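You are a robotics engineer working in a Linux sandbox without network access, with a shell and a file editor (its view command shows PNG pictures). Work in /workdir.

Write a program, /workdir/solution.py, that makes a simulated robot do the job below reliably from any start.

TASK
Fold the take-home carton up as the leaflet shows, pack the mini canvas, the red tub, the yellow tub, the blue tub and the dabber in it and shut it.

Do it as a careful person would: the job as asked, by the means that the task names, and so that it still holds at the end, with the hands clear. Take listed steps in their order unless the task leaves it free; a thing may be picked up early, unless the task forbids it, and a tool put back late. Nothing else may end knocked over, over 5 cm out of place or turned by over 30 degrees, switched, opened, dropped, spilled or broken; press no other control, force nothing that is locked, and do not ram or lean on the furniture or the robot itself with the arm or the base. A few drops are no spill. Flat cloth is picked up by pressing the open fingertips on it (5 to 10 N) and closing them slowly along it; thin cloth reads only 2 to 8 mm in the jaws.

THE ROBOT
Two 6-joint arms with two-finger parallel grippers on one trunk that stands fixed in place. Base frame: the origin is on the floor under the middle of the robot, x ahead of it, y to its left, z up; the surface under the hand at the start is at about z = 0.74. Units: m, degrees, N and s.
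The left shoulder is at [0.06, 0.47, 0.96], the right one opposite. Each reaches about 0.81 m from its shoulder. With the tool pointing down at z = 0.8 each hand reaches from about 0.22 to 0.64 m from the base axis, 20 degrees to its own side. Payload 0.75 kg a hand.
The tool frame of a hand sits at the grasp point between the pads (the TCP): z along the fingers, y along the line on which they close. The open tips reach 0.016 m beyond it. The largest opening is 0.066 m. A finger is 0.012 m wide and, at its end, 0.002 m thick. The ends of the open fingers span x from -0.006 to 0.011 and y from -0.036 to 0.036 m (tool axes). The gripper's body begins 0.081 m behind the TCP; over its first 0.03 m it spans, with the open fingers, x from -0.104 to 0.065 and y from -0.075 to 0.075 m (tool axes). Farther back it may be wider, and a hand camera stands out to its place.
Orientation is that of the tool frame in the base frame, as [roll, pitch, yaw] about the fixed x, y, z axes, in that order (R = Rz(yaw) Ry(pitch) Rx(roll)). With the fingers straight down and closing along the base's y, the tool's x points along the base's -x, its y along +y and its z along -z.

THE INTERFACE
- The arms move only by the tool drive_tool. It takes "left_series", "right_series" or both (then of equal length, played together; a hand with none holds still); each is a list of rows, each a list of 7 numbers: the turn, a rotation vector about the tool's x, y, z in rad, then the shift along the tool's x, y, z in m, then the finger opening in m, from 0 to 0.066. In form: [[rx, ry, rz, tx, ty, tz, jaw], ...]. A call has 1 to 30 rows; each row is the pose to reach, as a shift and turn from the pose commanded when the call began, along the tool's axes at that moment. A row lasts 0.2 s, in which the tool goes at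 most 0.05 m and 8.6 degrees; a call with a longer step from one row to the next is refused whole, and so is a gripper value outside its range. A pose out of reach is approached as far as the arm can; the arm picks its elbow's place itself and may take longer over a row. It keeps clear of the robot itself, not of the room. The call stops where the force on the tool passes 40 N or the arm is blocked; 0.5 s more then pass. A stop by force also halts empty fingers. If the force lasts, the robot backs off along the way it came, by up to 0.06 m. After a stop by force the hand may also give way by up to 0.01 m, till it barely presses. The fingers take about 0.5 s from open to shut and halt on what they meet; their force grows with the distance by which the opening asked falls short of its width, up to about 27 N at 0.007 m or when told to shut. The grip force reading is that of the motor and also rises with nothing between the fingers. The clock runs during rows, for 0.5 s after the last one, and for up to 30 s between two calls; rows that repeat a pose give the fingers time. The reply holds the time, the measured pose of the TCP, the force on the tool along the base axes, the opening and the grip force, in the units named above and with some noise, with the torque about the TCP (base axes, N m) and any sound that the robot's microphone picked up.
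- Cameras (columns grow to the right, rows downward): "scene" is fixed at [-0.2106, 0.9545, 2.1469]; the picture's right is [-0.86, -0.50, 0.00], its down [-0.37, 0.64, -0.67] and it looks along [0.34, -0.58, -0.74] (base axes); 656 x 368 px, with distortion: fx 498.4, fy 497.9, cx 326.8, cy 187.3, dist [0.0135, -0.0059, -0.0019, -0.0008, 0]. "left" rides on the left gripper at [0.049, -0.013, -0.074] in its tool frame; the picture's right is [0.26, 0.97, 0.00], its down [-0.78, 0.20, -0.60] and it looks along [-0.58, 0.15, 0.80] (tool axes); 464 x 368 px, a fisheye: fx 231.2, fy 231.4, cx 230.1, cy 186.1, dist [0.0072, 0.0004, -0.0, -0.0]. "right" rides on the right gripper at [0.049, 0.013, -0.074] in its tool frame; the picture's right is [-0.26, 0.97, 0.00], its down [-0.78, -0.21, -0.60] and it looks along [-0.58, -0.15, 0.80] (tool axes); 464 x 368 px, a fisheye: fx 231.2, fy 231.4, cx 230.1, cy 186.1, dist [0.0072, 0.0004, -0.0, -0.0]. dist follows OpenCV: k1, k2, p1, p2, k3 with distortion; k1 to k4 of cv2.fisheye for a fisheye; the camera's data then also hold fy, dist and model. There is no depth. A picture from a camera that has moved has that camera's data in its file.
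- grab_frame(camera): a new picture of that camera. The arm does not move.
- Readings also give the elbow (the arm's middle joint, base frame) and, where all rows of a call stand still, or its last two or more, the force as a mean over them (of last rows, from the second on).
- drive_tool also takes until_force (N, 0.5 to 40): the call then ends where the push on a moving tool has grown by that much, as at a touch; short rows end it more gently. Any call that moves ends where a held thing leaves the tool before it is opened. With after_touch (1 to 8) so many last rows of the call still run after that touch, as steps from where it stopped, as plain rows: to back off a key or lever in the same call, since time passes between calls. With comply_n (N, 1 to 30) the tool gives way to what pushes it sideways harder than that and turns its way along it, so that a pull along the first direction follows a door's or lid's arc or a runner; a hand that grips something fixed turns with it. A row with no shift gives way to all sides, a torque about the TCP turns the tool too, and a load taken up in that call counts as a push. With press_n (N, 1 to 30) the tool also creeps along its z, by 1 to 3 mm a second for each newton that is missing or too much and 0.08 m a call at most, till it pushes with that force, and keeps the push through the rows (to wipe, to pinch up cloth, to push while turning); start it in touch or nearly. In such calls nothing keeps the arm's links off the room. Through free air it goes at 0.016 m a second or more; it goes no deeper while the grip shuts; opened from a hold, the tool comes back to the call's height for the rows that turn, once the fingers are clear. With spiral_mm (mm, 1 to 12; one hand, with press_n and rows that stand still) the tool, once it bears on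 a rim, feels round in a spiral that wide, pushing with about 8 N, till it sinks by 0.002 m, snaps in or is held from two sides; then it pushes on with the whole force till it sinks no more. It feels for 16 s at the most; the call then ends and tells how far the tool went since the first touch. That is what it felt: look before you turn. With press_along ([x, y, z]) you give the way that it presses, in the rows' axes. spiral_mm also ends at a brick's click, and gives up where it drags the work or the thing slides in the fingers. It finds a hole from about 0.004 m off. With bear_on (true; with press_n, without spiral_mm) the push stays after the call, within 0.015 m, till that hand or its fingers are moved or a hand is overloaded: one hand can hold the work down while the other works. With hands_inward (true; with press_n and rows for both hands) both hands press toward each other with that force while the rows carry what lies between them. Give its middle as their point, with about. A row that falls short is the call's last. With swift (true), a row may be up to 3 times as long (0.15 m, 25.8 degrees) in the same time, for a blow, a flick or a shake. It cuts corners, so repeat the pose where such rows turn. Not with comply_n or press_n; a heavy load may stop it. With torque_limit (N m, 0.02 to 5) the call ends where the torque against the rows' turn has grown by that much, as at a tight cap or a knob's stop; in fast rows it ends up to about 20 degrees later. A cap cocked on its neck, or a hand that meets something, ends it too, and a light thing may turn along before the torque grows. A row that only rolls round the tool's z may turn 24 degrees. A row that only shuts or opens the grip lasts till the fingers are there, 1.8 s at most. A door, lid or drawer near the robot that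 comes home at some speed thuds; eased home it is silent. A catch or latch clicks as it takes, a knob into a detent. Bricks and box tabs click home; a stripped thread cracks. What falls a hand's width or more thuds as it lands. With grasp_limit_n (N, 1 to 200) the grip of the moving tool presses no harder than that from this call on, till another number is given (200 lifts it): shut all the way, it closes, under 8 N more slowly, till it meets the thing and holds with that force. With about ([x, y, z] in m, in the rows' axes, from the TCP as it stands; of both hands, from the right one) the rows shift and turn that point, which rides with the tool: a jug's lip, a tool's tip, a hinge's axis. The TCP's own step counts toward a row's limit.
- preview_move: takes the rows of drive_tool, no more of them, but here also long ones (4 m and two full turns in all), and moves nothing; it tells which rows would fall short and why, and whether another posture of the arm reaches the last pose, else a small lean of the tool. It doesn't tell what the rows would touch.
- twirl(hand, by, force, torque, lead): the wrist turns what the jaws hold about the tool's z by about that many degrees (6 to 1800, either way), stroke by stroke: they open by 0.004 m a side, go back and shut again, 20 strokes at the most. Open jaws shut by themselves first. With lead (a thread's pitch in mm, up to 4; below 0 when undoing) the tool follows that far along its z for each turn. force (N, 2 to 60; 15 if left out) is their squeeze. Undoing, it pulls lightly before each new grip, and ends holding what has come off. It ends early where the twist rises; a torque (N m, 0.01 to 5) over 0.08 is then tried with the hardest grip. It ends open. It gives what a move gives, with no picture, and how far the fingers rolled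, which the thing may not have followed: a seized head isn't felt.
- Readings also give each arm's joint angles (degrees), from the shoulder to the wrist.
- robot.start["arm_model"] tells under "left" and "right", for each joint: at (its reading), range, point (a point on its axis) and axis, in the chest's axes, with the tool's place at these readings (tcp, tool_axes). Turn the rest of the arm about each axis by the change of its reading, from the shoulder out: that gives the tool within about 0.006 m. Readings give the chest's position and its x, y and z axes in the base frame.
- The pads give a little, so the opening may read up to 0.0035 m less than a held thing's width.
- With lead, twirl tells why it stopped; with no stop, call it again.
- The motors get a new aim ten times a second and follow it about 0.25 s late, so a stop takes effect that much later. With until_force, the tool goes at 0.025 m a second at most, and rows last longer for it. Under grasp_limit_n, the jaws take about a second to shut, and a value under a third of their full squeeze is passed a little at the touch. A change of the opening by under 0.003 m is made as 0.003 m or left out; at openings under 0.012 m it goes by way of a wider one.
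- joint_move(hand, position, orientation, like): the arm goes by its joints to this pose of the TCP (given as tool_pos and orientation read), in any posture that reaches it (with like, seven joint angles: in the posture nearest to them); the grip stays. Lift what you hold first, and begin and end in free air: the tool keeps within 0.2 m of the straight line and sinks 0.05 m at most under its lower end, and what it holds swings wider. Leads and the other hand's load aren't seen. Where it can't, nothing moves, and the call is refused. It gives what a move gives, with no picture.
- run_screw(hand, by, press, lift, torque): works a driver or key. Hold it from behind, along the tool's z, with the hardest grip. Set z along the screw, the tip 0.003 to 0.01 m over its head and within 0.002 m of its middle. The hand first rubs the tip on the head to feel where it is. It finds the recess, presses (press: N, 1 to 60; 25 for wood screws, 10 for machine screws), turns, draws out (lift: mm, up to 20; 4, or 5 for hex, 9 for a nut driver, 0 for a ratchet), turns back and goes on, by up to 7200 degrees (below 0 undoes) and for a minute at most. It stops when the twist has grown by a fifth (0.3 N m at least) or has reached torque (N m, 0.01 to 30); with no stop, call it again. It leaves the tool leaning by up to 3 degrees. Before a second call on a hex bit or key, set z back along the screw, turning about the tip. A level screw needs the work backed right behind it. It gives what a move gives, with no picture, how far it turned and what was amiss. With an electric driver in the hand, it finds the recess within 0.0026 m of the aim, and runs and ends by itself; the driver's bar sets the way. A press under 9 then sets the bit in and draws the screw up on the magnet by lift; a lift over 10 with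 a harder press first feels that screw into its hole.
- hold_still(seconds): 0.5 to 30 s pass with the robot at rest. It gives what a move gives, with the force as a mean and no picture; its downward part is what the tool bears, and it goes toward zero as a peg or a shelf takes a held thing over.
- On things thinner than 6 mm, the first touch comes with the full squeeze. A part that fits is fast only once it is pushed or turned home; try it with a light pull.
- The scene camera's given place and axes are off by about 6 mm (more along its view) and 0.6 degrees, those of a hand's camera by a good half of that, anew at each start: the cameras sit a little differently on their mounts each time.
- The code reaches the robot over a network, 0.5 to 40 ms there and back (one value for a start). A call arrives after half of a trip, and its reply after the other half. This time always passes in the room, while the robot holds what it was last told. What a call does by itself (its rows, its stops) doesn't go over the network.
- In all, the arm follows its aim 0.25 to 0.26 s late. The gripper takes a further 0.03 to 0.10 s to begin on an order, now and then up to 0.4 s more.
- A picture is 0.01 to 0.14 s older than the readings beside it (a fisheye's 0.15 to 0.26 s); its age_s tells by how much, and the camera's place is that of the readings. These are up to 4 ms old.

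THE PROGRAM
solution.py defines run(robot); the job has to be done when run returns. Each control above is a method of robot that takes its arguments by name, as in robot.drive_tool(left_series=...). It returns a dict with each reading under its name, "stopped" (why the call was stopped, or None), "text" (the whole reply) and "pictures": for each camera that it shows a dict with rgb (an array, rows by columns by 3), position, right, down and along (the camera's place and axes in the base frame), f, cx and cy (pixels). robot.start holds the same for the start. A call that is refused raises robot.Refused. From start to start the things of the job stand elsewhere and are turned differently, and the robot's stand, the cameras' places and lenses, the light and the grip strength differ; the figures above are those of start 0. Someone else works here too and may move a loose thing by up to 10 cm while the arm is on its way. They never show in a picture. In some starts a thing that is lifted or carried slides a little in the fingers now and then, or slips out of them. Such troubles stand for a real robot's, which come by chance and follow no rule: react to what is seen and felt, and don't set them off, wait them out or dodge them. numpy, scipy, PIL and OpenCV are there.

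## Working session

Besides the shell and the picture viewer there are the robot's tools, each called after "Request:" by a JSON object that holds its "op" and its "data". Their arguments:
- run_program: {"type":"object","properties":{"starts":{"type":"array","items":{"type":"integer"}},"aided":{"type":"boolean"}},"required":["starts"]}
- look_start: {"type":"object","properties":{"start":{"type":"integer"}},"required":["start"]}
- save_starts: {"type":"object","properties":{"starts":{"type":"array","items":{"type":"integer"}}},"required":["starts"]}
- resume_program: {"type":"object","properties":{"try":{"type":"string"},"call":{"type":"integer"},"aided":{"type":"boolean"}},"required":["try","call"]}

Start 0 reads:
clock: 0.0
left_tool_pos: [0.282, 0.0664, 1.0637]
left_orientation: [178.9, -0.6, 179.8]
left_wrist_force: [0.0, 0.5, -0.3]
left_ft_torque: [0.0, 0.0, 0.0]
left_finger_gap: 0.066
left_grasp_force: 0.1
left_joint angles: [61.2, 22.3, 0.0, 58.3, 0.0, 100.6, 60.9]
left_elbow: [0.142, 0.3219, 1.2149]
right_tool_pos: [0.4044, -0.2559, 1.0406]
right_orientation: [-179.3, -1.0, -179.8]
right_wrist_force: [0.3, -0.2, 0.2]
right_ft_torque: [0.03, -0.03, 0.01]
right_finger_gap: 0.066
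right_grasp_force: 0.0
right_joint angles: [31.9, 9.8, 0.0, 81.2, 0.0, 90.3, 31.7]
right_elbow: [0.1529, -0.4119, 1.2449]
chest position: [-0.0003, 0.0001, 0.96]
chest axes: [[1.0, 0.0, 0.0], [0.0, 1.0, 0.0], [0.0, 0.0, 1.0]]
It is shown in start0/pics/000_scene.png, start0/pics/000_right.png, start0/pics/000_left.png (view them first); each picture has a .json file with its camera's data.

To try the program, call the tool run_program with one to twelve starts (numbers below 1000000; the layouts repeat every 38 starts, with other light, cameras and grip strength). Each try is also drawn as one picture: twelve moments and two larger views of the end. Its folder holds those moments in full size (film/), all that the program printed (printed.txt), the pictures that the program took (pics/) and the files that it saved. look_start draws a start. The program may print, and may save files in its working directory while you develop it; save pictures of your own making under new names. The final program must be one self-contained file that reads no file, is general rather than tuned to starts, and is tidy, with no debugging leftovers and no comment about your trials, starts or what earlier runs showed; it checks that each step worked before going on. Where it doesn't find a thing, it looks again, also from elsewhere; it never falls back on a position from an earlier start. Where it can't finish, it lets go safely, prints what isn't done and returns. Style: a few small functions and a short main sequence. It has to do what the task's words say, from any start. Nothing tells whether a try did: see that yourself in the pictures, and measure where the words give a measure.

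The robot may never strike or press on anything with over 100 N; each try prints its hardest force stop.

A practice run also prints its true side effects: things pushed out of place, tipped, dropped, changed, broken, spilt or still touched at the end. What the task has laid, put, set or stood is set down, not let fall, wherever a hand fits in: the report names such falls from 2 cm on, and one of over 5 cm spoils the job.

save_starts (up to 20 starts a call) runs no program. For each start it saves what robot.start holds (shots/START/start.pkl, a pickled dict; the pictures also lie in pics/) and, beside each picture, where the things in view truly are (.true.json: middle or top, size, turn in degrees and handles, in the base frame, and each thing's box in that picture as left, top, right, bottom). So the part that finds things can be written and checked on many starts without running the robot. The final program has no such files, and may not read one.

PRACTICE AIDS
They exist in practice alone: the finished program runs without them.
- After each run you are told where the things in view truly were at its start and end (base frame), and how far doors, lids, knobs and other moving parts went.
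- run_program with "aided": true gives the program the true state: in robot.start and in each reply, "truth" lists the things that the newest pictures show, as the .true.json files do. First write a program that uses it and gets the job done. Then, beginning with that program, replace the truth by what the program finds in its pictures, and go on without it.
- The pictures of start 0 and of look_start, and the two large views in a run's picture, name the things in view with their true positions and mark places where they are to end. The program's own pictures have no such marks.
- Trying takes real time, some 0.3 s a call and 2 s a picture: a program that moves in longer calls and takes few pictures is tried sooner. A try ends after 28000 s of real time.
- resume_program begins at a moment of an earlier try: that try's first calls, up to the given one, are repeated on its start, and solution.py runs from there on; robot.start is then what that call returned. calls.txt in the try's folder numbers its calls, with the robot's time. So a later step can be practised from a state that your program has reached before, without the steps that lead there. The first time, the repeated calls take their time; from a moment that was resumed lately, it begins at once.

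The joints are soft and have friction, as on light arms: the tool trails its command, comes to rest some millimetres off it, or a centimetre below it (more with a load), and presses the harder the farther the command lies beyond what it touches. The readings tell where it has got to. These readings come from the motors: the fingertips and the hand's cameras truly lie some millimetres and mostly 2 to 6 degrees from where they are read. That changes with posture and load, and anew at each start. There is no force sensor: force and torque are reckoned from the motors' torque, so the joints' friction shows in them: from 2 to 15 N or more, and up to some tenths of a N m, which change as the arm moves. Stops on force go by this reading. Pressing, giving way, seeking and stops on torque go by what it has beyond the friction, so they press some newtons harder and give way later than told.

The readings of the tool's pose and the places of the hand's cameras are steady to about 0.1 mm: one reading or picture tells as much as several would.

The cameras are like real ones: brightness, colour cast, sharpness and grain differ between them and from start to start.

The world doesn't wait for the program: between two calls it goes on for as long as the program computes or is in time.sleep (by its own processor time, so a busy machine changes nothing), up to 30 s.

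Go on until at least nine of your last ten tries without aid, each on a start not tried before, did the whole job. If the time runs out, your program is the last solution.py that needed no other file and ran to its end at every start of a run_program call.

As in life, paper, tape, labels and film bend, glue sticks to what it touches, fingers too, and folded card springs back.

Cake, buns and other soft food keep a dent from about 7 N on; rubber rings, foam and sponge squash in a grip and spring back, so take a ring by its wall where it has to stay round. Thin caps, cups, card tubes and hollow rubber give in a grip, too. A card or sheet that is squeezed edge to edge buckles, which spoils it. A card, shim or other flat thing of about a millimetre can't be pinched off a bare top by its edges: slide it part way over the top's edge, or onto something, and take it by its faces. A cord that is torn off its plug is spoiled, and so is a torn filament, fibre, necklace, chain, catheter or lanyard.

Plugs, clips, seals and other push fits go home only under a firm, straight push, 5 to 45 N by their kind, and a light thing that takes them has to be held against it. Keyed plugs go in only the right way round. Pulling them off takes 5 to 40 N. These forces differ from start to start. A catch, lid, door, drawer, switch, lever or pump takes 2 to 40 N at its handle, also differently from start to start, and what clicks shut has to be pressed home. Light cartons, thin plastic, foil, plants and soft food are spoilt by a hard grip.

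```bash
cd /workdir; ls -laR . | head -50; cat start0/pics/*.json; nproc; free -g; python3 -V; pip list 2>/dev/null
```

```text
.:
total 16
drwxr-xr-x  4 agent agent 4096 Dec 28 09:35 .
drwxr-xr-x 22 root  root  4096 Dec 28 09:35 ..
drwxr-xr-x  2 agent agent 4096 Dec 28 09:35 pics
drwxr-xr-x  3 agent agent 4096 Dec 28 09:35 start0

./pics:
total 8
drwxr-xr-x 2 agent agent 4096 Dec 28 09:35 .
drwxr-xr-x 4 agent agent 4096 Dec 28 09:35 ..

./start0:
total 12
drwxr-xr-x 3 agent agent 4096 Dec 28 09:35 .
drwxr-xr-x 4 agent agent 4096 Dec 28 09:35 ..
drwxr-xr-x 2 agent agent 4096 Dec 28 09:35 pics

./start0/pics:
total 864
drwxr-xr-x 2 agent agent   4096 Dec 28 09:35 .
drwxr-xr-x 3 agent agent   4096 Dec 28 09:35 ..
-rw-r--r-- 1 agent agent    268 Jan  1  1970 000_left.json
-rw-r--r-- 1 agent agent 255646 Jan  1  1970 000_left.png
-rw-r--r-- 1 agent agent    272 Jan  1  1970 000_right.json
-rw-r--r-- 1 agent agent 237435 Jan  1  1970 000_right.png
-rw-r--r-- 1 agent agent    280 Jan  1  1970 000_scene.json
-rw-r--r-- 1 agent agent 364879 Jan  1  1970 000_scene.png
{"position": [0.2348, 0.0529, 1.1377], "right": [-0.251, 0.9677, 0.0214], "down": [0.7823, 0.1898, 0.5932], "along": [0.5701, 0.1657, -0.8047], "f": 231.2, "cx": 230.1, "cy": 186.1, "fy": 231.4, "dist": [0.0072, 0.0004, -0.0, -0.0], "model": "fisheye", "age_s": 0.217}{"position": [0.3578, -0.2425, 1.1149], "right": [0.2539, 0.9672, -0.0158], "down": [0.7862, -0.1968, 0.5859], "along": [0.5634, -0.1612, -0.8103], "f": 231.2, "cx": 230.1, "cy": 186.1, "fy": 231.4, "dist": [0.0072, 0.0004, -0.0, -0.0], "model": "fisheye", "age_s": 0.203}{"position": [-0.2106, 0.9545, 2.1469], "right": [-0.8647, -0.5023, 0.0], "down": [-0.3711, 0.6389, -0.6738], "along": [0.3385, -0.5827, -0.7389], "f": 498.4, "cx": 326.8, "cy": 187.3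, "fy": 497.9, "dist": [0.0135, -0.0059, -0.0019, -0.0008, 0], "model": "radial", "age_s": 0.108}2
               total        used        free      shared  buff/cache   available
Mem:               3           0           3           0           0           3
Swap:              0           0           0
Python 3.13.15
```

View /workdir/start0/pics/000_scene.png

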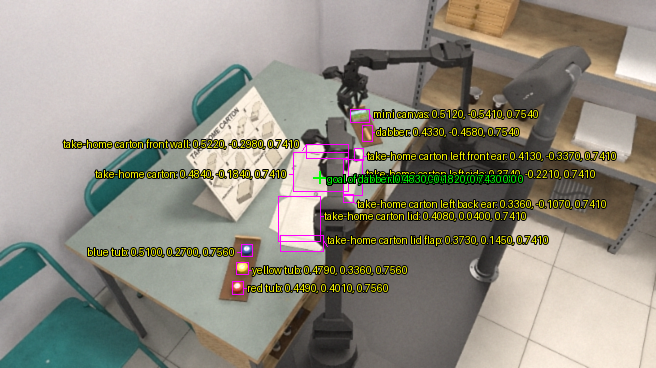

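View /workdir/start0/pics/000_right.png

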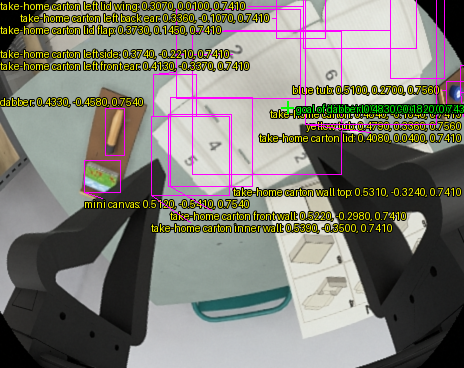

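View /workdir/start0/pics/000_left.png

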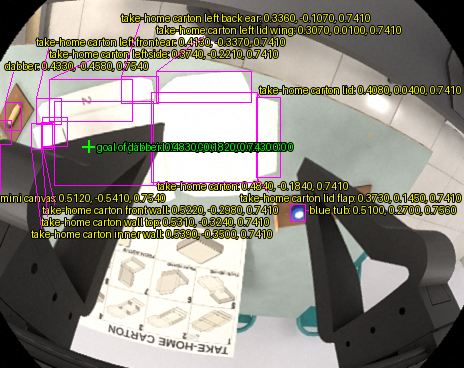

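Request:
{"op": "save_starts", "data": {"starts": [0,1,2,3,4,5,6,7,8,9,10,11,12,13,14,15,16,17,18,19]}}

```text
shots/0: start.pkl, pics/000_scene.true.json, pics/000_right.true.json, pics/000_left.true.json
shots/1: start.pkl, pics/000_scene.true.json, pics/000_right.true.json, pics/000_left.true.json
shots/2: start.pkl, pics/000_scene.true.json, pics/000_right.true.json, pics/000_left.true.json
shots/3: start.pkl, pics/000_scene.true.json, pics/000_right.true.json, pics/000_left.true.json
shots/4: start.pkl, pics/000_scene.true.json, pics/000_right.true.json, pics/000_left.true.json
shots/5: start.pkl, pics/000_scene.true.json, pics/000_right.true.json, pics/000_left.true.json
shots/6: start.pkl, pics/000_scene.true.json, pics/000_right.true.json, pics/000_left.true.json
shots/7: start.pkl, pics/000_scene.true.json, pics/000_right.true.json, pics/000_left.true.json
shots/8: start.pkl, pics/000_scene.true.json, pics/000_right.true.json, pics/000_left.true.json
shots/9: start.pkl, pics/000_scene.true.json, pics/000_right.true.json, pics/000_left.true.json
shots/10: start.pkl, pics/000_scene.true.json, pics/000_right.true.json, pics/000_left.true.json
shots/11: start.pkl, pics/000_scene.true.json, pics/000_right.true.json, pics/000_left.true.json
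shots/12: start.pkl, pics/000_scene.true.json, pics/000_right.true.json, pics/000_left.true.json
shots/13: start.pkl, pics/000_scene.true.json, pics/000_right.true.json, pics/000_left.true.json
shots/14: start.pkl, pics/000_scene.true.json, pics/000_right.true.json, pics/000_left.true.json
shots/15: start.pkl, pics/000_scene.true.json, pics/000_right.true.json, pics/000_left.true.json
shots/16: start.pkl, pics/000_scene.true.json, pics/000_right.true.json, pics/000_left.true.json
shots/17: start.pkl, pics/000_scene.true.json, pics/000_right.true.json, pics/000_left.true.json
shots/18: start.pkl, pics/000_scene.true.json, pics/000_right.true.json, pics/000_left.true.json
shots/19: start.pkl, pics/000_scene.true.json, pics/000_right.true.json, pics/000_left.true.json
```

```bash
cd /workdir; ls shots shots/0 shots/0/pics; cat shots/0/pics/*scene*.true.json; python3 -c "
import numpy, scipy, cv2, PIL; print(numpy.__version__, scipy.__version__, cv2.__version__, PIL.__version__)
import importlib
for m in ['matplotlib','mujoco','torch','sklearn','skimage','numba']:
    try: importlib.import_module(m); print(m,'ok')
    except Exception as e: print(m,'no')
"; which gcc g++ cc
```

```text
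shots:
0
1
10
11
12
13
14
15
16
17
18
19
2
3
4
5
6
7
8
9

shots/0:
pics
start.pkl

shots/0/pics:
000_left.json
000_left.png
000_left.true.json
000_right.json
000_right.png
000_right.true.json
000_scene.json
000_scene.png
000_scene.true.json
{"time_s": 0.0, "things": [{"name": "take-home carton", "centre": [0.484, -0.184, 0.741], "size": [0.183, 0.193, 0.003], "yaw": 19.0, "tilt": 0, "foot_top_z": [0.74, 0.743], "box": [293, 152, 348, 191]}, {"name": "mini canvas", "centre": [0.512, -0.541, 0.754], "size": [0.07, 0.05, 0.016], "yaw": -134.0, "tilt": 0, "foot_top_z": [0.746, 0.762], "box": [350, 109, 369, 122]}, {"name": "take-home carton inside", "top": [0.483, -0.182, 0.743], "size": [0.156, 0.156], "yaw": 19.0}, {"name": "red tub", "centre": [0.449, 0.401, 0.756], "size": [0.036, 0.036, 0.02], "yaw": -155.0, "tilt": 0, "foot_top_z": [0.746, 0.766], "box": [232, 281, 243, 294]}, {"name": "yellow tub", "centre": [0.479, 0.336, 0.756], "size": [0.036, 0.036, 0.02], "yaw": -115.0, "tilt": 0, "foot_top_z": [0.746, 0.766], "box": [236, 262, 248, 274]}, {"name": "blue tub", "centre": [0.51, 0.27, 0.756], "size": [0.036, 0.036, 0.02], "yaw": -75.0, "tilt": 0, "foot_top_z": [0.746, 0.766], "box": [241, 244, 252, 256]}, {"name": "dabber", "centre": [0.433, -0.458, 0.754], "size": [0.09, 0.017, 0.017], "yaw": -44.0, "tilt": 0, "foot_top_z": [0.746, 0.763], "box": [362, 125, 372, 141]}, {"name": "take-home carton left side", "centre": [0.374, -0.221, 0.741], "moves": "turns", "axis": [-0.32, 0.95, 0.0], "pivot": [0.397, -0.213, 0.741], "now": 0.0, "shut_open": [90.0, 0.0], "box": [343, 159, 362, 195]}, {"name": "take-home carton left front ear", "centre": [0.413, -0.337, 0.741], "handles": [[0.43, -0.355, 0.741]], "moves": "turns", "axis": [-0.95, -0.32, 0.0], "pivot": [0.403, -0.309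, 0.741], "now": -0.0, "shut_open": [90.0, 0.0], "box": [354, 148, 363, 160]}, {"name": "take-home carton front wall", "centre": [0.522, -0.298, 0.741], "moves": "turns", "axis": [-0.95, -0.32, 0.0], "pivot": [0.514, -0.275, 0.741], "now": -0.0, "shut_open": [90.0, 0.0], "box": [306, 144, 348, 158]}, {"name": "take-home carton left lid wing", "centre": [0.307, 0.01, 0.741], "handles": [[0.291, 0.016, 0.741]], "moves": "turns", "axis": [-0.32, 0.95, 0.0], "pivot": [0.326, 0.013, 0.741], "now": 0.0, "shut_open": [90.0, 0.0]}, {"name": "take-home carton wall top", "centre": [0.531, -0.324, 0.741], "moves": "turns", "axis": [-0.95, -0.32, 0.0], "pivot": [0.53, -0.321, 0.741], "now": -0.0, "shut_open": [90.0, 0.0]}, {"name": "take-home carton left back ear", "centre": [0.336, -0.107, 0.741], "handles": [[0.338, -0.084, 0.741]], "moves": "turns", "axis": [0.95, 0.32, 0.0], "pivot": [0.344, -0.132, 0.741], "now": 0.0, "shut_open": [90.0, 0.0], "box": [343, 194, 353, 202]}, {"name": "take-home carton inner wall", "centre": [0.539, -0.35, 0.741], "handles": [[0.544, -0.364, 0.741]], "moves": "turns", "axis": [-0.95, -0.32, 0.0], "pivot": [0.532, -0.327, 0.741], "now": 0.0, "shut_open": [90.0, 0.0]}, {"name": "take-home carton lid flap", "centre": [0.373, 0.145, 0.741], "handles": [[0.369, 0.157, 0.741]], "moves": "turns", "axis": [0.95, 0.32, 0.0], "pivot": [0.379, 0.127, 0.741], "now": 0.0, "shut_open": [90.0, 0.0], "box": [280, 235, 323, 251]}, {"name": "take-home carton lid", "centre": [0.408, 0.04, 0.741], "moves": "turns", "axis": [0.95, 0.32, 0.0], "pivot": [0.437, -0.047, 0.741], "now": 0.0, "shut_open": [90.0, 0.0], "box": [278, 196, 320, 241]}]}2.3.5 1.16.1 4.12.0 12.3.0
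matplotlib no
mujoco ok
torch no
sklearn no
skimage no
numba nowhich: no gcc in (/usr/local/sbin:/usr/local/bin:/usr/sbin:/usr/bin:/sbin:/bin)
which: no g++ in (/usr/local/sbin:/usr/local/bin:/usr/sbin:/usr/bin:/sbin:/bin)
which: no cc in (/usr/local/sbin:/usr/local/bin:/usr/sbin:/usr/bin:/sbin:/bin)
```

```bash
cd /workdir; python3 -c "
import json,pickle
for c in ['left','right']:
    d=json.load(open(f'shots/0/pics/000_{c}.true.json'))
    for t in d['things']: print(c,t)
s=pickle.load(open('shots/0/start.pkl','rb'))
for k,v in s.items():
    if k!='pictures': print(k,':',v)
for k,v in s['pictures'].items(): print(k,{a:b for a,b in v.items() if a!='rgb'})
"
python3 -c "
import json
for i in range(20):
    T={}
    for c in ['scene','left','right']:
        for t in json.load(open(f'shots/{i}/pics/000_{c}.true.json'))['things']: T[t['name']]=t
    print(i, *[ (n.split()[0] if 'carton' not in n else 'C', T[n]['centre'], T[n]['yaw']) for n in ['take-home carton','mini canvas','dabber','red tub','yellow tub','blue tub'] if n in T], T['take-home carton']['size'], T['take-home carton inside']['size'])
"
```

```text
left {'name': 'take-home carton', 'centre': [0.484, -0.184, 0.741], 'size': [0.183, 0.193, 0.003], 'yaw': 19.0, 'tilt': 0, 'foot_top_z': [0.74, 0.743], 'box': [54, 101, 153, 185]}
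left {'name': 'mini canvas', 'centre': [0.512, -0.541, 0.754], 'size': [0.07, 0.05, 0.016], 'yaw': -134.0, 'tilt': 0, 'foot_top_z': [0.746, 0.762], 'box': [-10, 120, 11, 144]}
left {'name': 'take-home carton inside', 'top': [0.483, -0.182, 0.743], 'size': [0.156, 0.156], 'yaw': 19.0}
left {'name': 'red tub', 'centre': [0.449, 0.401, 0.756], 'size': [0.036, 0.036, 0.02], 'yaw': -155.0, 'tilt': 0, 'foot_top_z': [0.746, 0.766]}
left {'name': 'yellow tub', 'centre': [0.479, 0.336, 0.756], 'size': [0.036, 0.036, 0.02], 'yaw': -115.0, 'tilt': 0, 'foot_top_z': [0.746, 0.766]}
left {'name': 'blue tub', 'centre': [0.51, 0.27, 0.756], 'size': [0.036, 0.036, 0.02], 'yaw': -75.0, 'tilt': 0, 'foot_top_z': [0.746, 0.766], 'box': [290, 204, 305, 221]}
left {'name': 'dabber', 'centre': [0.433, -0.458, 0.754], 'size': [0.09, 0.017, 0.017], 'yaw': -44.0, 'tilt': 0, 'foot_top_z': [0.746, 0.763], 'box': [5, 102, 21, 130]}
left {'name': 'take-home carton left side', 'centre': [0.374, -0.221, 0.741], 'moves': 'turns', 'axis': [-0.32, 0.95, 0.0], 'pivot': [0.397, -0.213, 0.741], 'now': 0.0, 'shut_open': [90.0, 0.0], 'box': [49, 79, 132, 121]}
left {'name': 'take-home carton left front ear', 'centre': [0.413, -0.337, 0.741], 'handles': [[0.43, -0.355, 0.741]], 'moves': 'turns', 'axis': [-0.95, -0.32, 0.0], 'pivot': [0.403, -0.309, 0.741], 'now': -0.0, 'shut_open': [90.0, 0.0], 'box': [36, 98, 61, 124]}
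left {'name': 'take-home carton front wall', 'centre': [0.522, -0.298, 0.741], 'moves': 'turns', 'axis': [-0.95, -0.32, 0.0], 'pivot': [0.514, -0.275, 0.741], 'now': -0.0, 'shut_open': [90.0, 0.0], 'box': [42, 117, 67, 146]}
left {'name': 'take-home carton left lid wing', 'centre': [0.307, 0.01, 0.741], 'handles': [[0.291, 0.016, 0.741]], 'moves': 'turns', 'axis': [-0.32, 0.95, 0.0], 'pivot': [0.326, 0.013, 0.741], 'now': 0.0, 'shut_open': [90.0, 0.0], 'box': [156, 71, 251, 102]}
left {'name': 'take-home carton wall top', 'centre': [0.531, -0.324, 0.741], 'moves': 'turns', 'axis': [-0.95, -0.32, 0.0], 'pivot': [0.53, -0.321, 0.741], 'now': -0.0, 'shut_open': [90.0, 0.0], 'box': [41, 122, 54, 147]}
left {'name': 'take-home carton left back ear', 'centre': [0.336, -0.107, 0.741], 'handles': [[0.338, -0.084, 0.741]], 'moves': 'turns', 'axis': [0.95, 0.32, 0.0], 'pivot': [0.344, -0.132, 0.741], 'now': 0.0, 'shut_open': [90.0, 0.0], 'box': [121, 76, 158, 103]}
left {'name': 'take-home carton inner wall', 'centre': [0.539, -0.35, 0.741], 'handles': [[0.544, -0.364, 0.741]], 'moves': 'turns', 'axis': [-0.95, -0.32, 0.0], 'pivot': [0.532, -0.327, 0.741], 'now': 0.0, 'shut_open': [90.0, 0.0], 'box': [31, 123, 52, 149]}
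left {'name': 'take-home carton lid flap', 'centre': [0.373, 0.145, 0.741], 'handles': [[0.369, 0.157, 0.741]], 'moves': 'turns', 'axis': [0.95, 0.32, 0.0], 'pivot': [0.379, 0.127, 0.741], 'now': 0.0, 'shut_open': [90.0, 0.0], 'box': [256, 97, 280, 177]}
left {'name': 'take-home carton lid', 'centre': [0.408, 0.04, 0.741], 'moves': 'turns', 'axis': [0.95, 0.32, 0.0], 'pivot': [0.437, -0.047, 0.741], 'now': 0.0, 'shut_open': [90.0, 0.0], 'box': [151, 92, 257, 182]}
right {'name': 'take-home carton', 'centre': [0.484, -0.184, 0.741], 'size': [0.183, 0.193, 0.003], 'yaw': 19.0, 'tilt': 0, 'foot_top_z': [0.74, 0.743], 'box': [192, 31, 341, 174]}
right {'name': 'mini canvas', 'centre': [0.512, -0.541, 0.754], 'size': [0.07, 0.05, 0.016], 'yaw': -134.0, 'tilt': 0, 'foot_top_z': [0.746, 0.762], 'box': [84, 160, 120, 192]}
right {'name': 'take-home carton inside', 'top': [0.483, -0.182, 0.743], 'size': [0.156, 0.156], 'yaw': 19.0}
right {'name': 'red tub', 'centre': [0.449, 0.401, 0.756], 'size': [0.036, 0.036, 0.02], 'yaw': -155.0, 'tilt': 0, 'foot_top_z': [0.746, 0.766]}
right {'name': 'yellow tub', 'centre': [0.479, 0.336, 0.756], 'size': [0.036, 0.036, 0.02], 'yaw': -115.0, 'tilt': 0, 'foot_top_z': [0.746, 0.766], 'box': [460, 65, 480, 92]}
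right {'name': 'blue tub', 'centre': [0.51, 0.27, 0.756], 'size': [0.036, 0.036, 0.02], 'yaw': -75.0, 'tilt': 0, 'foot_top_z': [0.746, 0.766], 'box': [446, 81, 465, 105]}
right {'name': 'dabber', 'centre': [0.433, -0.458, 0.754], 'size': [0.09, 0.017, 0.017], 'yaw': -44.0, 'tilt': 0, 'foot_top_z': [0.746, 0.763], 'box': [105, 108, 124, 155]}
right {'name': 'take-home carton left side', 'centre': [0.374, -0.221, 0.741], 'moves': 'turns', 'axis': [-0.32, 0.95, 0.0], 'pivot': [0.397, -0.213, 0.741], 'now': 0.0, 'shut_open': [90.0, 0.0], 'box': [176, 9, 300, 98]}
right {'name': 'take-home carton left front ear', 'centre': [0.413, -0.337, 0.741], 'handles': [[0.43, -0.355, 0.741]], 'moves': 'turns', 'axis': [-0.95, -0.32, 0.0], 'pivot': [0.403, -0.309, 0.741], 'now': -0.0, 'shut_open': [90.0, 0.0], 'box': [153, 74, 196, 116]}
right {'name': 'take-home carton front wall', 'centre': [0.522, -0.298, 0.741], 'moves': 'turns', 'axis': [-0.95, -0.32, 0.0], 'pivot': [0.514, -0.275, 0.741], 'now': -0.0, 'shut_open': [90.0, 0.0], 'box': [170, 97, 252, 186]}
right {'name': 'take-home carton left lid wing', 'centre': [0.307, 0.01, 0.741], 'handles': [[0.291, 0.016, 0.741]], 'moves': 'turns', 'axis': [-0.32, 0.95, 0.0], 'pivot': [0.326, 0.013, 0.741], 'now': 0.0, 'shut_open': [90.0, 0.0], 'box': [303, -47, 416, 48]}
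right {'name': 'take-home carton wall top', 'centre': [0.531, -0.324, 0.741], 'moves': 'turns', 'axis': [-0.95, -0.32, 0.0], 'pivot': [0.53, -0.321, 0.741], 'now': -0.0, 'shut_open': [90.0, 0.0], 'box': [168, 114, 231, 186]}
right {'name': 'take-home carton left back ear', 'centre': [0.336, -0.107, 0.741], 'handles': [[0.338, -0.084, 0.741]], 'moves': 'turns', 'axis': [0.95, 0.32, 0.0], 'pivot': [0.344, -0.132, 0.741], 'now': 0.0, 'shut_open': [90.0, 0.0], 'box': [276, -3, 325, 38]}
right {'name': 'take-home carton inner wall', 'centre': [0.539, -0.35, 0.741], 'handles': [[0.544, -0.364, 0.741]], 'moves': 'turns', 'axis': [-0.95, -0.32, 0.0], 'pivot': [0.532, -0.327, 0.741], 'now': 0.0, 'shut_open': [90.0, 0.0], 'box': [151, 116, 229, 195]}
right {'name': 'take-home carton lid flap', 'centre': [0.373, 0.145, 0.741], 'handles': [[0.369, 0.157, 0.741]], 'moves': 'turns', 'axis': [0.95, 0.32, 0.0], 'pivot': [0.379, 0.127, 0.741], 'now': 0.0, 'shut_open': [90.0, 0.0], 'box': [390, -15, 444, 78]}
right {'name': 'take-home carton lid', 'centre': [0.408, 0.04, 0.741], 'moves': 'turns', 'axis': [0.95, 0.32, 0.0], 'pivot': [0.437, -0.047, 0.741], 'now': 0.0, 'shut_open': [90.0, 0.0], 'box': [305, -36, 436, 124]}
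stopped : None
text : clock: 0.0
left_tool_pos: [0.282, 0.0664, 1.0637]
left_orientation: [178.9, -0.6, 179.8]
left_wrist_force: [0.0, 0.5, -0.3]
left_ft_torque: [0.0, 0.0, 0.0]
left_finger_gap: 0.066
left_grasp_force: 0.1
left_joint angles: [61.2, 22.3, 0.0, 58.3, 0.0, 100.6, 60.9]
left_elbow: [0.142, 0.3219, 1.2149]
right_tool_pos: [0.4044, -0.2559, 1.0406]
right_orientation: [-179.3, -1.0, -179.8]
right_wrist_force: [0.3, -0.2, 0.2]
right_ft_torque: [0.03, -0.03, 0.01]
right_finger_gap: 0.066
right_grasp_force: 0.0
right_joint angles: [31.9, 9.8, 0.0, 81.2, 0.0, 90.3, 31.7]
right_elbow: [0.1529, -0.4119, 1.2449]
chest position: [-0.0003, 0.0001, 0.96]
chest axes: [[1.0, 0.0, 0.0], [0.0, 1.0, 0.0], [0.0, 0.0, 1.0]]
clock : 0.0
left_tool_pos : [0.282, 0.0664, 1.0637]
left_orientation : [178.9, -0.6, 179.8]
left_wrist_force : [0.0, 0.5, -0.3]
left_ft_torque : [0.0, 0.0, 0.0]
left_finger_gap : 0.066
left_grasp_force : 0.1
left_joint angles : [61.2, 22.3, 0.0, 58.3, 0.0, 100.6, 60.9]
left_elbow : [0.142, 0.3219, 1.2149]
right_tool_pos : [0.4044, -0.2559, 1.0406]
right_orientation : [-179.3, -1.0, -179.8]
right_wrist_force : [0.3, -0.2, 0.2]
right_ft_torque : [0.03, -0.03, 0.01]
right_finger_gap : 0.066
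right_grasp_force : 0.0
right_joint angles : [31.9, 9.8, 0.0, 81.2, 0.0, 90.3, 31.7]
right_elbow : [0.1529, -0.4119, 1.2449]
chest position : [-0.0003, 0.0001, 0.96]
chest axes : [[1.0, 0.0, 0.0], [0.0, 1.0, 0.0], [0.0, 0.0, 1.0]]
arm_model : {'left': {'at': [61.18, 22.34, 0.0, 58.34, 0.04, 100.61, 60.91], 'range': [[-175.0, 175.0], [-104.0, 70.0], [0.0, 0.0], [2.0, 178.0], [-175.0, 175.0], [-105.0, 126.0], [-175.0, 175.0]], 'point': [[0.06, 0.47, -0.0481], [0.06, 0.47, 0.0], [0.06, 0.47, 0.0], [0.1415, 0.3218, 0.2548], [0.2367, 0.1489, 0.2872], [0.2842, 0.0625, 0.3034], [0.283, 0.0645, 0.1987]], 'axis': [[0.0, 0.0, -1.0], [0.8761, 0.4821, 0.0], [0.0, 0.0, 0.0], [0.8761, 0.4821, 0.0], [-0.4757, 0.8646, -0.162], [0.8762, 0.482, -0.0007], [0.0114, -0.0194, 0.9997]], 'slides': [False, False, False, False, False, False, False], 'tcp': [0.282, 0.0663, 0.1037], 'tool_axes': [[-0.9999, 0.004, 0.0107], [0.0042, 0.9998, 0.0194], [-0.0107, 0.0194, -0.9998]]}, 'right': {'at': [31.88, 9.85, 0.0, 81.15, 0.0, 90.28, 31.66], 'range': [[-175.0, 175.0], [-104.0, 70.0], [0.0, 0.0], [2.0, 178.0], [-175.0, 175.0], [-105.0, 126.0], [-175.0, 175.0]], 'point': [[0.06, -0.47, -0.048], [0.06, -0.47, 0.0], [0.06, -0.47, 0.0], [0.1534, -0.4119, 0.2854], [0.3232, -0.3063, 0.2819], [0.4081, -0.2535, 0.2802], [0.4061, -0.2547, 0.1755]], 'axis': [[0.0, 0.0, 1.0], [-0.5282, 0.8491, 0.0], [0.0, 0.0, 0.0], [-0.5282, 0.8491, 0.0], [0.849, 0.5281, -0.0174], [-0.5282, 0.8491, 0.0], [-0.019, -0.0118, -0.9998]], 'slides': [False, False, False, False, False, False, False], 'tcp': [0.4044, -0.2558, 0.0805], 'tool_axes': [[-0.9998, -0.0029, 0.0182], [-0.0032, 0.9999, -0.0118], [-0.0182, -0.0118, -0.9998]]}}
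scene {'position': array([-0.2106,  0.9545,  2.1469]), 'right': array([-0.8647, -0.5023,  0.    ]), 'down': array([-0.3711,  0.6389, -0.6738]), 'along': array([ 0.3385, -0.5827, -0.7389]), 'f': 498.4, 'cx': 326.8, 'cy': 187.3, 'fy': 497.9, 'dist': array([ 0.0135, -0.0059, -0.0019, -0.0008,  0.    ]), 'model': 'radial', 'age_s': 0.108}
right {'position': array([ 0.3578, -0.2425,  1.1149]), 'right': array([ 0.2539,  0.9672, -0.0158]), 'down': array([ 0.7862, -0.1968,  0.5859]), 'along': array([ 0.5634, -0.1612, -0.8103]), 'f': 231.2, 'cx': 230.1, 'cy': 186.1, 'fy': 231.4, 'dist': array([ 0.0072,  0.0004, -0.    , -0.    ]), 'model': 'fisheye', 'age_s': 0.203}
left {'position': array([0.2348, 0.0529, 1.1377]), 'right': array([-0.251 ,  0.9677,  0.0214]), 'down': array([0.7823, 0.1898, 0.5932]), 'along': array([ 0.5701,  0.1657, -0.8047]), 'f': 231.2, 'cx': 230.1, 'cy': 186.1, 'fy': 231.4, 'dist': array([ 0.0072,  0.0004, -0.    , -0.    ]), 'model': 'fisheye', 'age_s': 0.217}
0 ('C', [0.484, -0.184, 0.741], 19.0) ('mini', [0.512, -0.541, 0.754], -134.0) ('dabber', [0.433, -0.458, 0.754], -44.0) ('red', [0.449, 0.401, 0.756], -155.0) ('yellow', [0.479, 0.336, 0.756], -115.0) ('blue', [0.51, 0.27, 0.756], -75.0) [0.183, 0.193, 0.003] [0.156, 0.156]
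1 ('C', [0.439, -0.062, 0.741], 16.0) ('mini', [0.466, -0.38, 0.754], 76.0) ('dabber', [0.576, -0.412, 0.754], 166.0) ('red', [0.318, 0.373, 0.756], -61.0) ('yellow', [0.381, 0.409, 0.756], -21.0) ('blue', [0.443, 0.444, 0.756], 19.0) [0.183, 0.193, 0.003] [0.156, 0.156]
2 ('C', [0.442, -0.051, 0.741], -16.0) ('mini', [0.51, -0.366, 0.754], 70.0) ('dabber', [0.617, -0.409, 0.754], 160.0) ('red', [0.523, 0.503, 0.756], 144.0) ('yellow', [0.481, 0.445, 0.756], -176.0) ('blue', [0.438, 0.387, 0.756], -136.0) [0.183, 0.193, 0.003] [0.156, 0.156]
3 ('C', [0.48, -0.109, 0.741], -6.0) ('mini', [0.686, -0.398, 0.754], -26.0) ('dabber', [0.632, -0.499, 0.754], 64.0) ('red', [0.441, 0.325, 0.756], -79.0) ('yellow', [0.511, 0.338, 0.756], -39.0) ('blue', [0.582, 0.352, 0.756], 1.0) [0.183, 0.193, 0.003] [0.156, 0.156]
4 ('C', [0.394, -0.141, 0.741], -16.0) ('mini', [0.539, -0.444, 0.754], -99.0) ('dabber', [0.426, -0.421, 0.754], -9.0) ('red', [0.461, 0.34, 0.756], 54.0) ('yellow', [0.403, 0.383, 0.756], 94.0) ('blue', [0.345, 0.425, 0.756], 134.0) [0.183, 0.193, 0.003] [0.156, 0.156]
5 ('C', [0.474, -0.113, 0.741], 0.0) ('mini', [0.42, -0.383, 0.754], 2.0) ('dabber', [0.42, -0.498, 0.754], 92.0) ('red', [0.386, 0.467, 0.756], 177.0) ('yellow', [0.381, 0.395, 0.756], -143.0) ('blue', [0.377, 0.324, 0.756], -103.0) [0.183, 0.193, 0.003] [0.156, 0.156]
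6 ('C', [0.449, -0.066, 0.741], -17.0) ('mini', [0.516, -0.457, 0.754], 175.0) ('dabber', [0.531, -0.343, 0.754], -95.0) ('red', [0.5, 0.515, 0.756], 167.0) ('yellow', [0.483, 0.445, 0.756], -153.0) ('blue', [0.467, 0.375, 0.756], -113.0) [0.183, 0.193, 0.003] [0.156, 0.156]
7 ('C', [0.465, -0.055, 0.741], 29.0) ('mini', [0.42, -0.318, 0.754], 60.0) ('dabber', [0.518, -0.379, 0.754], 150.0) ('red', [0.566, 0.543, 0.756], 127.0) ('yellow', [0.508, 0.499, 0.756], 167.0) ('blue', [0.451, 0.455, 0.756], -153.0) [0.183, 0.193, 0.003] [0.156, 0.156]
8 ('C', [0.376, -0.053, 0.741], -5.0) ('mini', [0.491, -0.358, 0.754], 94.0) ('dabber', [0.606, -0.355, 0.754], -176.0) ('red', [0.341, 0.435, 0.756], -110.0) ('yellow', [0.408, 0.411, 0.756], -70.0) ('blue', [0.476, 0.386, 0.756], -30.0) [0.183, 0.193, 0.003] [0.156, 0.156]
9 ('C', [0.422, -0.07, 0.741], 35.0) ('mini', [0.543, -0.386, 0.754], -89.0) ('dabber', [0.427, -0.383, 0.754], 1.0) ('red', [0.356, 0.432, 0.756], -88.0) ('yellow', [0.428, 0.434, 0.756], -48.0) ('blue', [0.5, 0.437, 0.756], -8.0) [0.183, 0.193, 0.003] [0.156, 0.156]
10 ('C', [0.393, -0.104, 0.741], 13.0) ('mini', [0.592, -0.386, 0.754], -63.0) ('dabber', [0.488, -0.434, 0.754], 27.0) ('red', [0.482, 0.366, 0.756], -94.0) ('yellow', [0.553, 0.362, 0.756], -54.0) ('blue', [0.625, 0.357, 0.756], -14.0) [0.183, 0.193, 0.003] [0.156, 0.156]
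11 ('C', [0.391, -0.121, 0.741], 0.0) ('mini', [0.353, -0.409, 0.754], 57.0) ('dabber', [0.446, -0.477, 0.754], 147.0) ('red', [0.39, 0.338, 0.756], -98.0) ('yellow', [0.461, 0.328, 0.756], -58.0) ('blue', [0.533, 0.318, 0.756], -18.0) [0.183, 0.193, 0.003] [0.156, 0.156]
12 ('C', [0.402, -0.095, 0.741], 15.0) ('mini', [0.394, -0.395, 0.754], 9.0) ('dabber', [0.407, -0.509, 0.754], 99.0) ('red', [0.346, 0.372, 0.756], -106.0) ('yellow', [0.415, 0.352, 0.756], -66.0) ('blue', [0.484, 0.333, 0.756], -26.0) [0.183, 0.193, 0.003] [0.156, 0.156]
13 ('C', [0.433, -0.133, 0.741], 15.0) ('mini', [0.462, -0.443, 0.754], -117.0) ('dabber', [0.362, -0.386, 0.754], -27.0) ('red', [0.326, 0.466, 0.756], -173.0) ('yellow', [0.335, 0.395, 0.756], -133.0) ('blue', [0.344, 0.323, 0.756], -93.0) [0.183, 0.193, 0.003] [0.156, 0.156]
14 ('C', [0.345, -0.093, 0.741], 7.0) ('mini', [0.345, -0.439, 0.754], 101.0) ('dabber', [0.459, -0.423, 0.754], -169.0) ('red', [0.287, 0.366, 0.756], -84.0) ('yellow', [0.359, 0.374, 0.756], -44.0) ('blue', [0.43, 0.381, 0.756], -4.0) [0.183, 0.193, 0.003] [0.156, 0.156]
15 ('C', [0.418, -0.075, 0.741], 2.0) ('mini', [0.511, -0.337, 0.754], -70.0) ('dabber', [0.401, -0.372, 0.754], 20.0) ('red', [0.462, 0.522, 0.756], 165.0) ('yellow', [0.444, 0.453, 0.756], -155.0) ('blue', [0.426, 0.383, 0.756], -115.0) [0.183, 0.193, 0.003] [0.156, 0.156]
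16 ('C', [0.495, -0.158, 0.741], 17.0) ('mini', [0.442, -0.446, 0.754], 69.0) ('dabber', [0.548, -0.492, 0.754], 159.0) ('red', [0.41, 0.275, 0.756], -89.0) ('yellow', [0.482, 0.277, 0.756], -49.0) ('blue', [0.554, 0.279, 0.756], -9.0) [0.183, 0.193, 0.003] [0.156, 0.156]
17 ('C', [0.426, -0.073, 0.741], -15.0) ('mini', [0.581, -0.421, 0.754], -121.0) ('dabber', [0.485, -0.358, 0.754], -31.0) ('red', [0.502, 0.498, 0.756], 132.0) ('yellow', [0.448, 0.45, 0.756], 172.0) ('blue', [0.395, 0.402, 0.756], -148.0) [0.183, 0.193, 0.003] [0.156, 0.156]
18 ('C', [0.378, -0.072, 0.741], 6.0) ('mini', [0.502, -0.435, 0.754], -124.0) ('dabber', [0.41, -0.366, 0.754], -34.0) ('red', [0.416, 0.445, 0.756], -112.0) ('yellow', [0.483, 0.418, 0.756], -72.0) ('blue', [0.549, 0.391, 0.756], -32.0) [0.183, 0.193, 0.003] [0.156, 0.156]
19 ('C', [0.436, -0.06, 0.741], -1.0) ('mini', [0.614, -0.393, 0.754], -74.0) ('dabber', [0.502, -0.42, 0.754], 16.0) ('red', [0.341, 0.364, 0.756], -64.0) ('yellow', [0.406, 0.395, 0.756], -24.0) ('blue', [0.471, 0.427, 0.756], 16.0) [0.183, 0.193, 0.003] [0.156, 0.156]
```

```bash
cd /workdir; mkdir -p scratch; python3 -c "
import cv2,numpy as np
ims=[cv2.imread(f'shots/{i}/pics/000_scene.png') for i in range(12)]
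rows=[np.hstack(ims[i:i+3]) for i in range(0,12,3)]
cv2.imwrite('scratch/m.png',np.vstack(rows))
im=cv2.imread('shots/0/pics/000_left.png'); im=cv2.resize(cv2.rotate(im,cv2.ROTATE_180),None,fx=3,fy=3,interpolation=cv2.INTER_CUBIC); cv2.imwrite('scratch/l.png',im)
im=cv2.imread('shots/0/pics/000_right.png'); im=cv2.resize(cv2.rotate(im,cv2.ROTATE_180),None,fx=3,fy=3,interpolation=cv2.INTER_CUBIC); cv2.imwrite('scratch/r.png',im)
"
```

```text
(no output)
```

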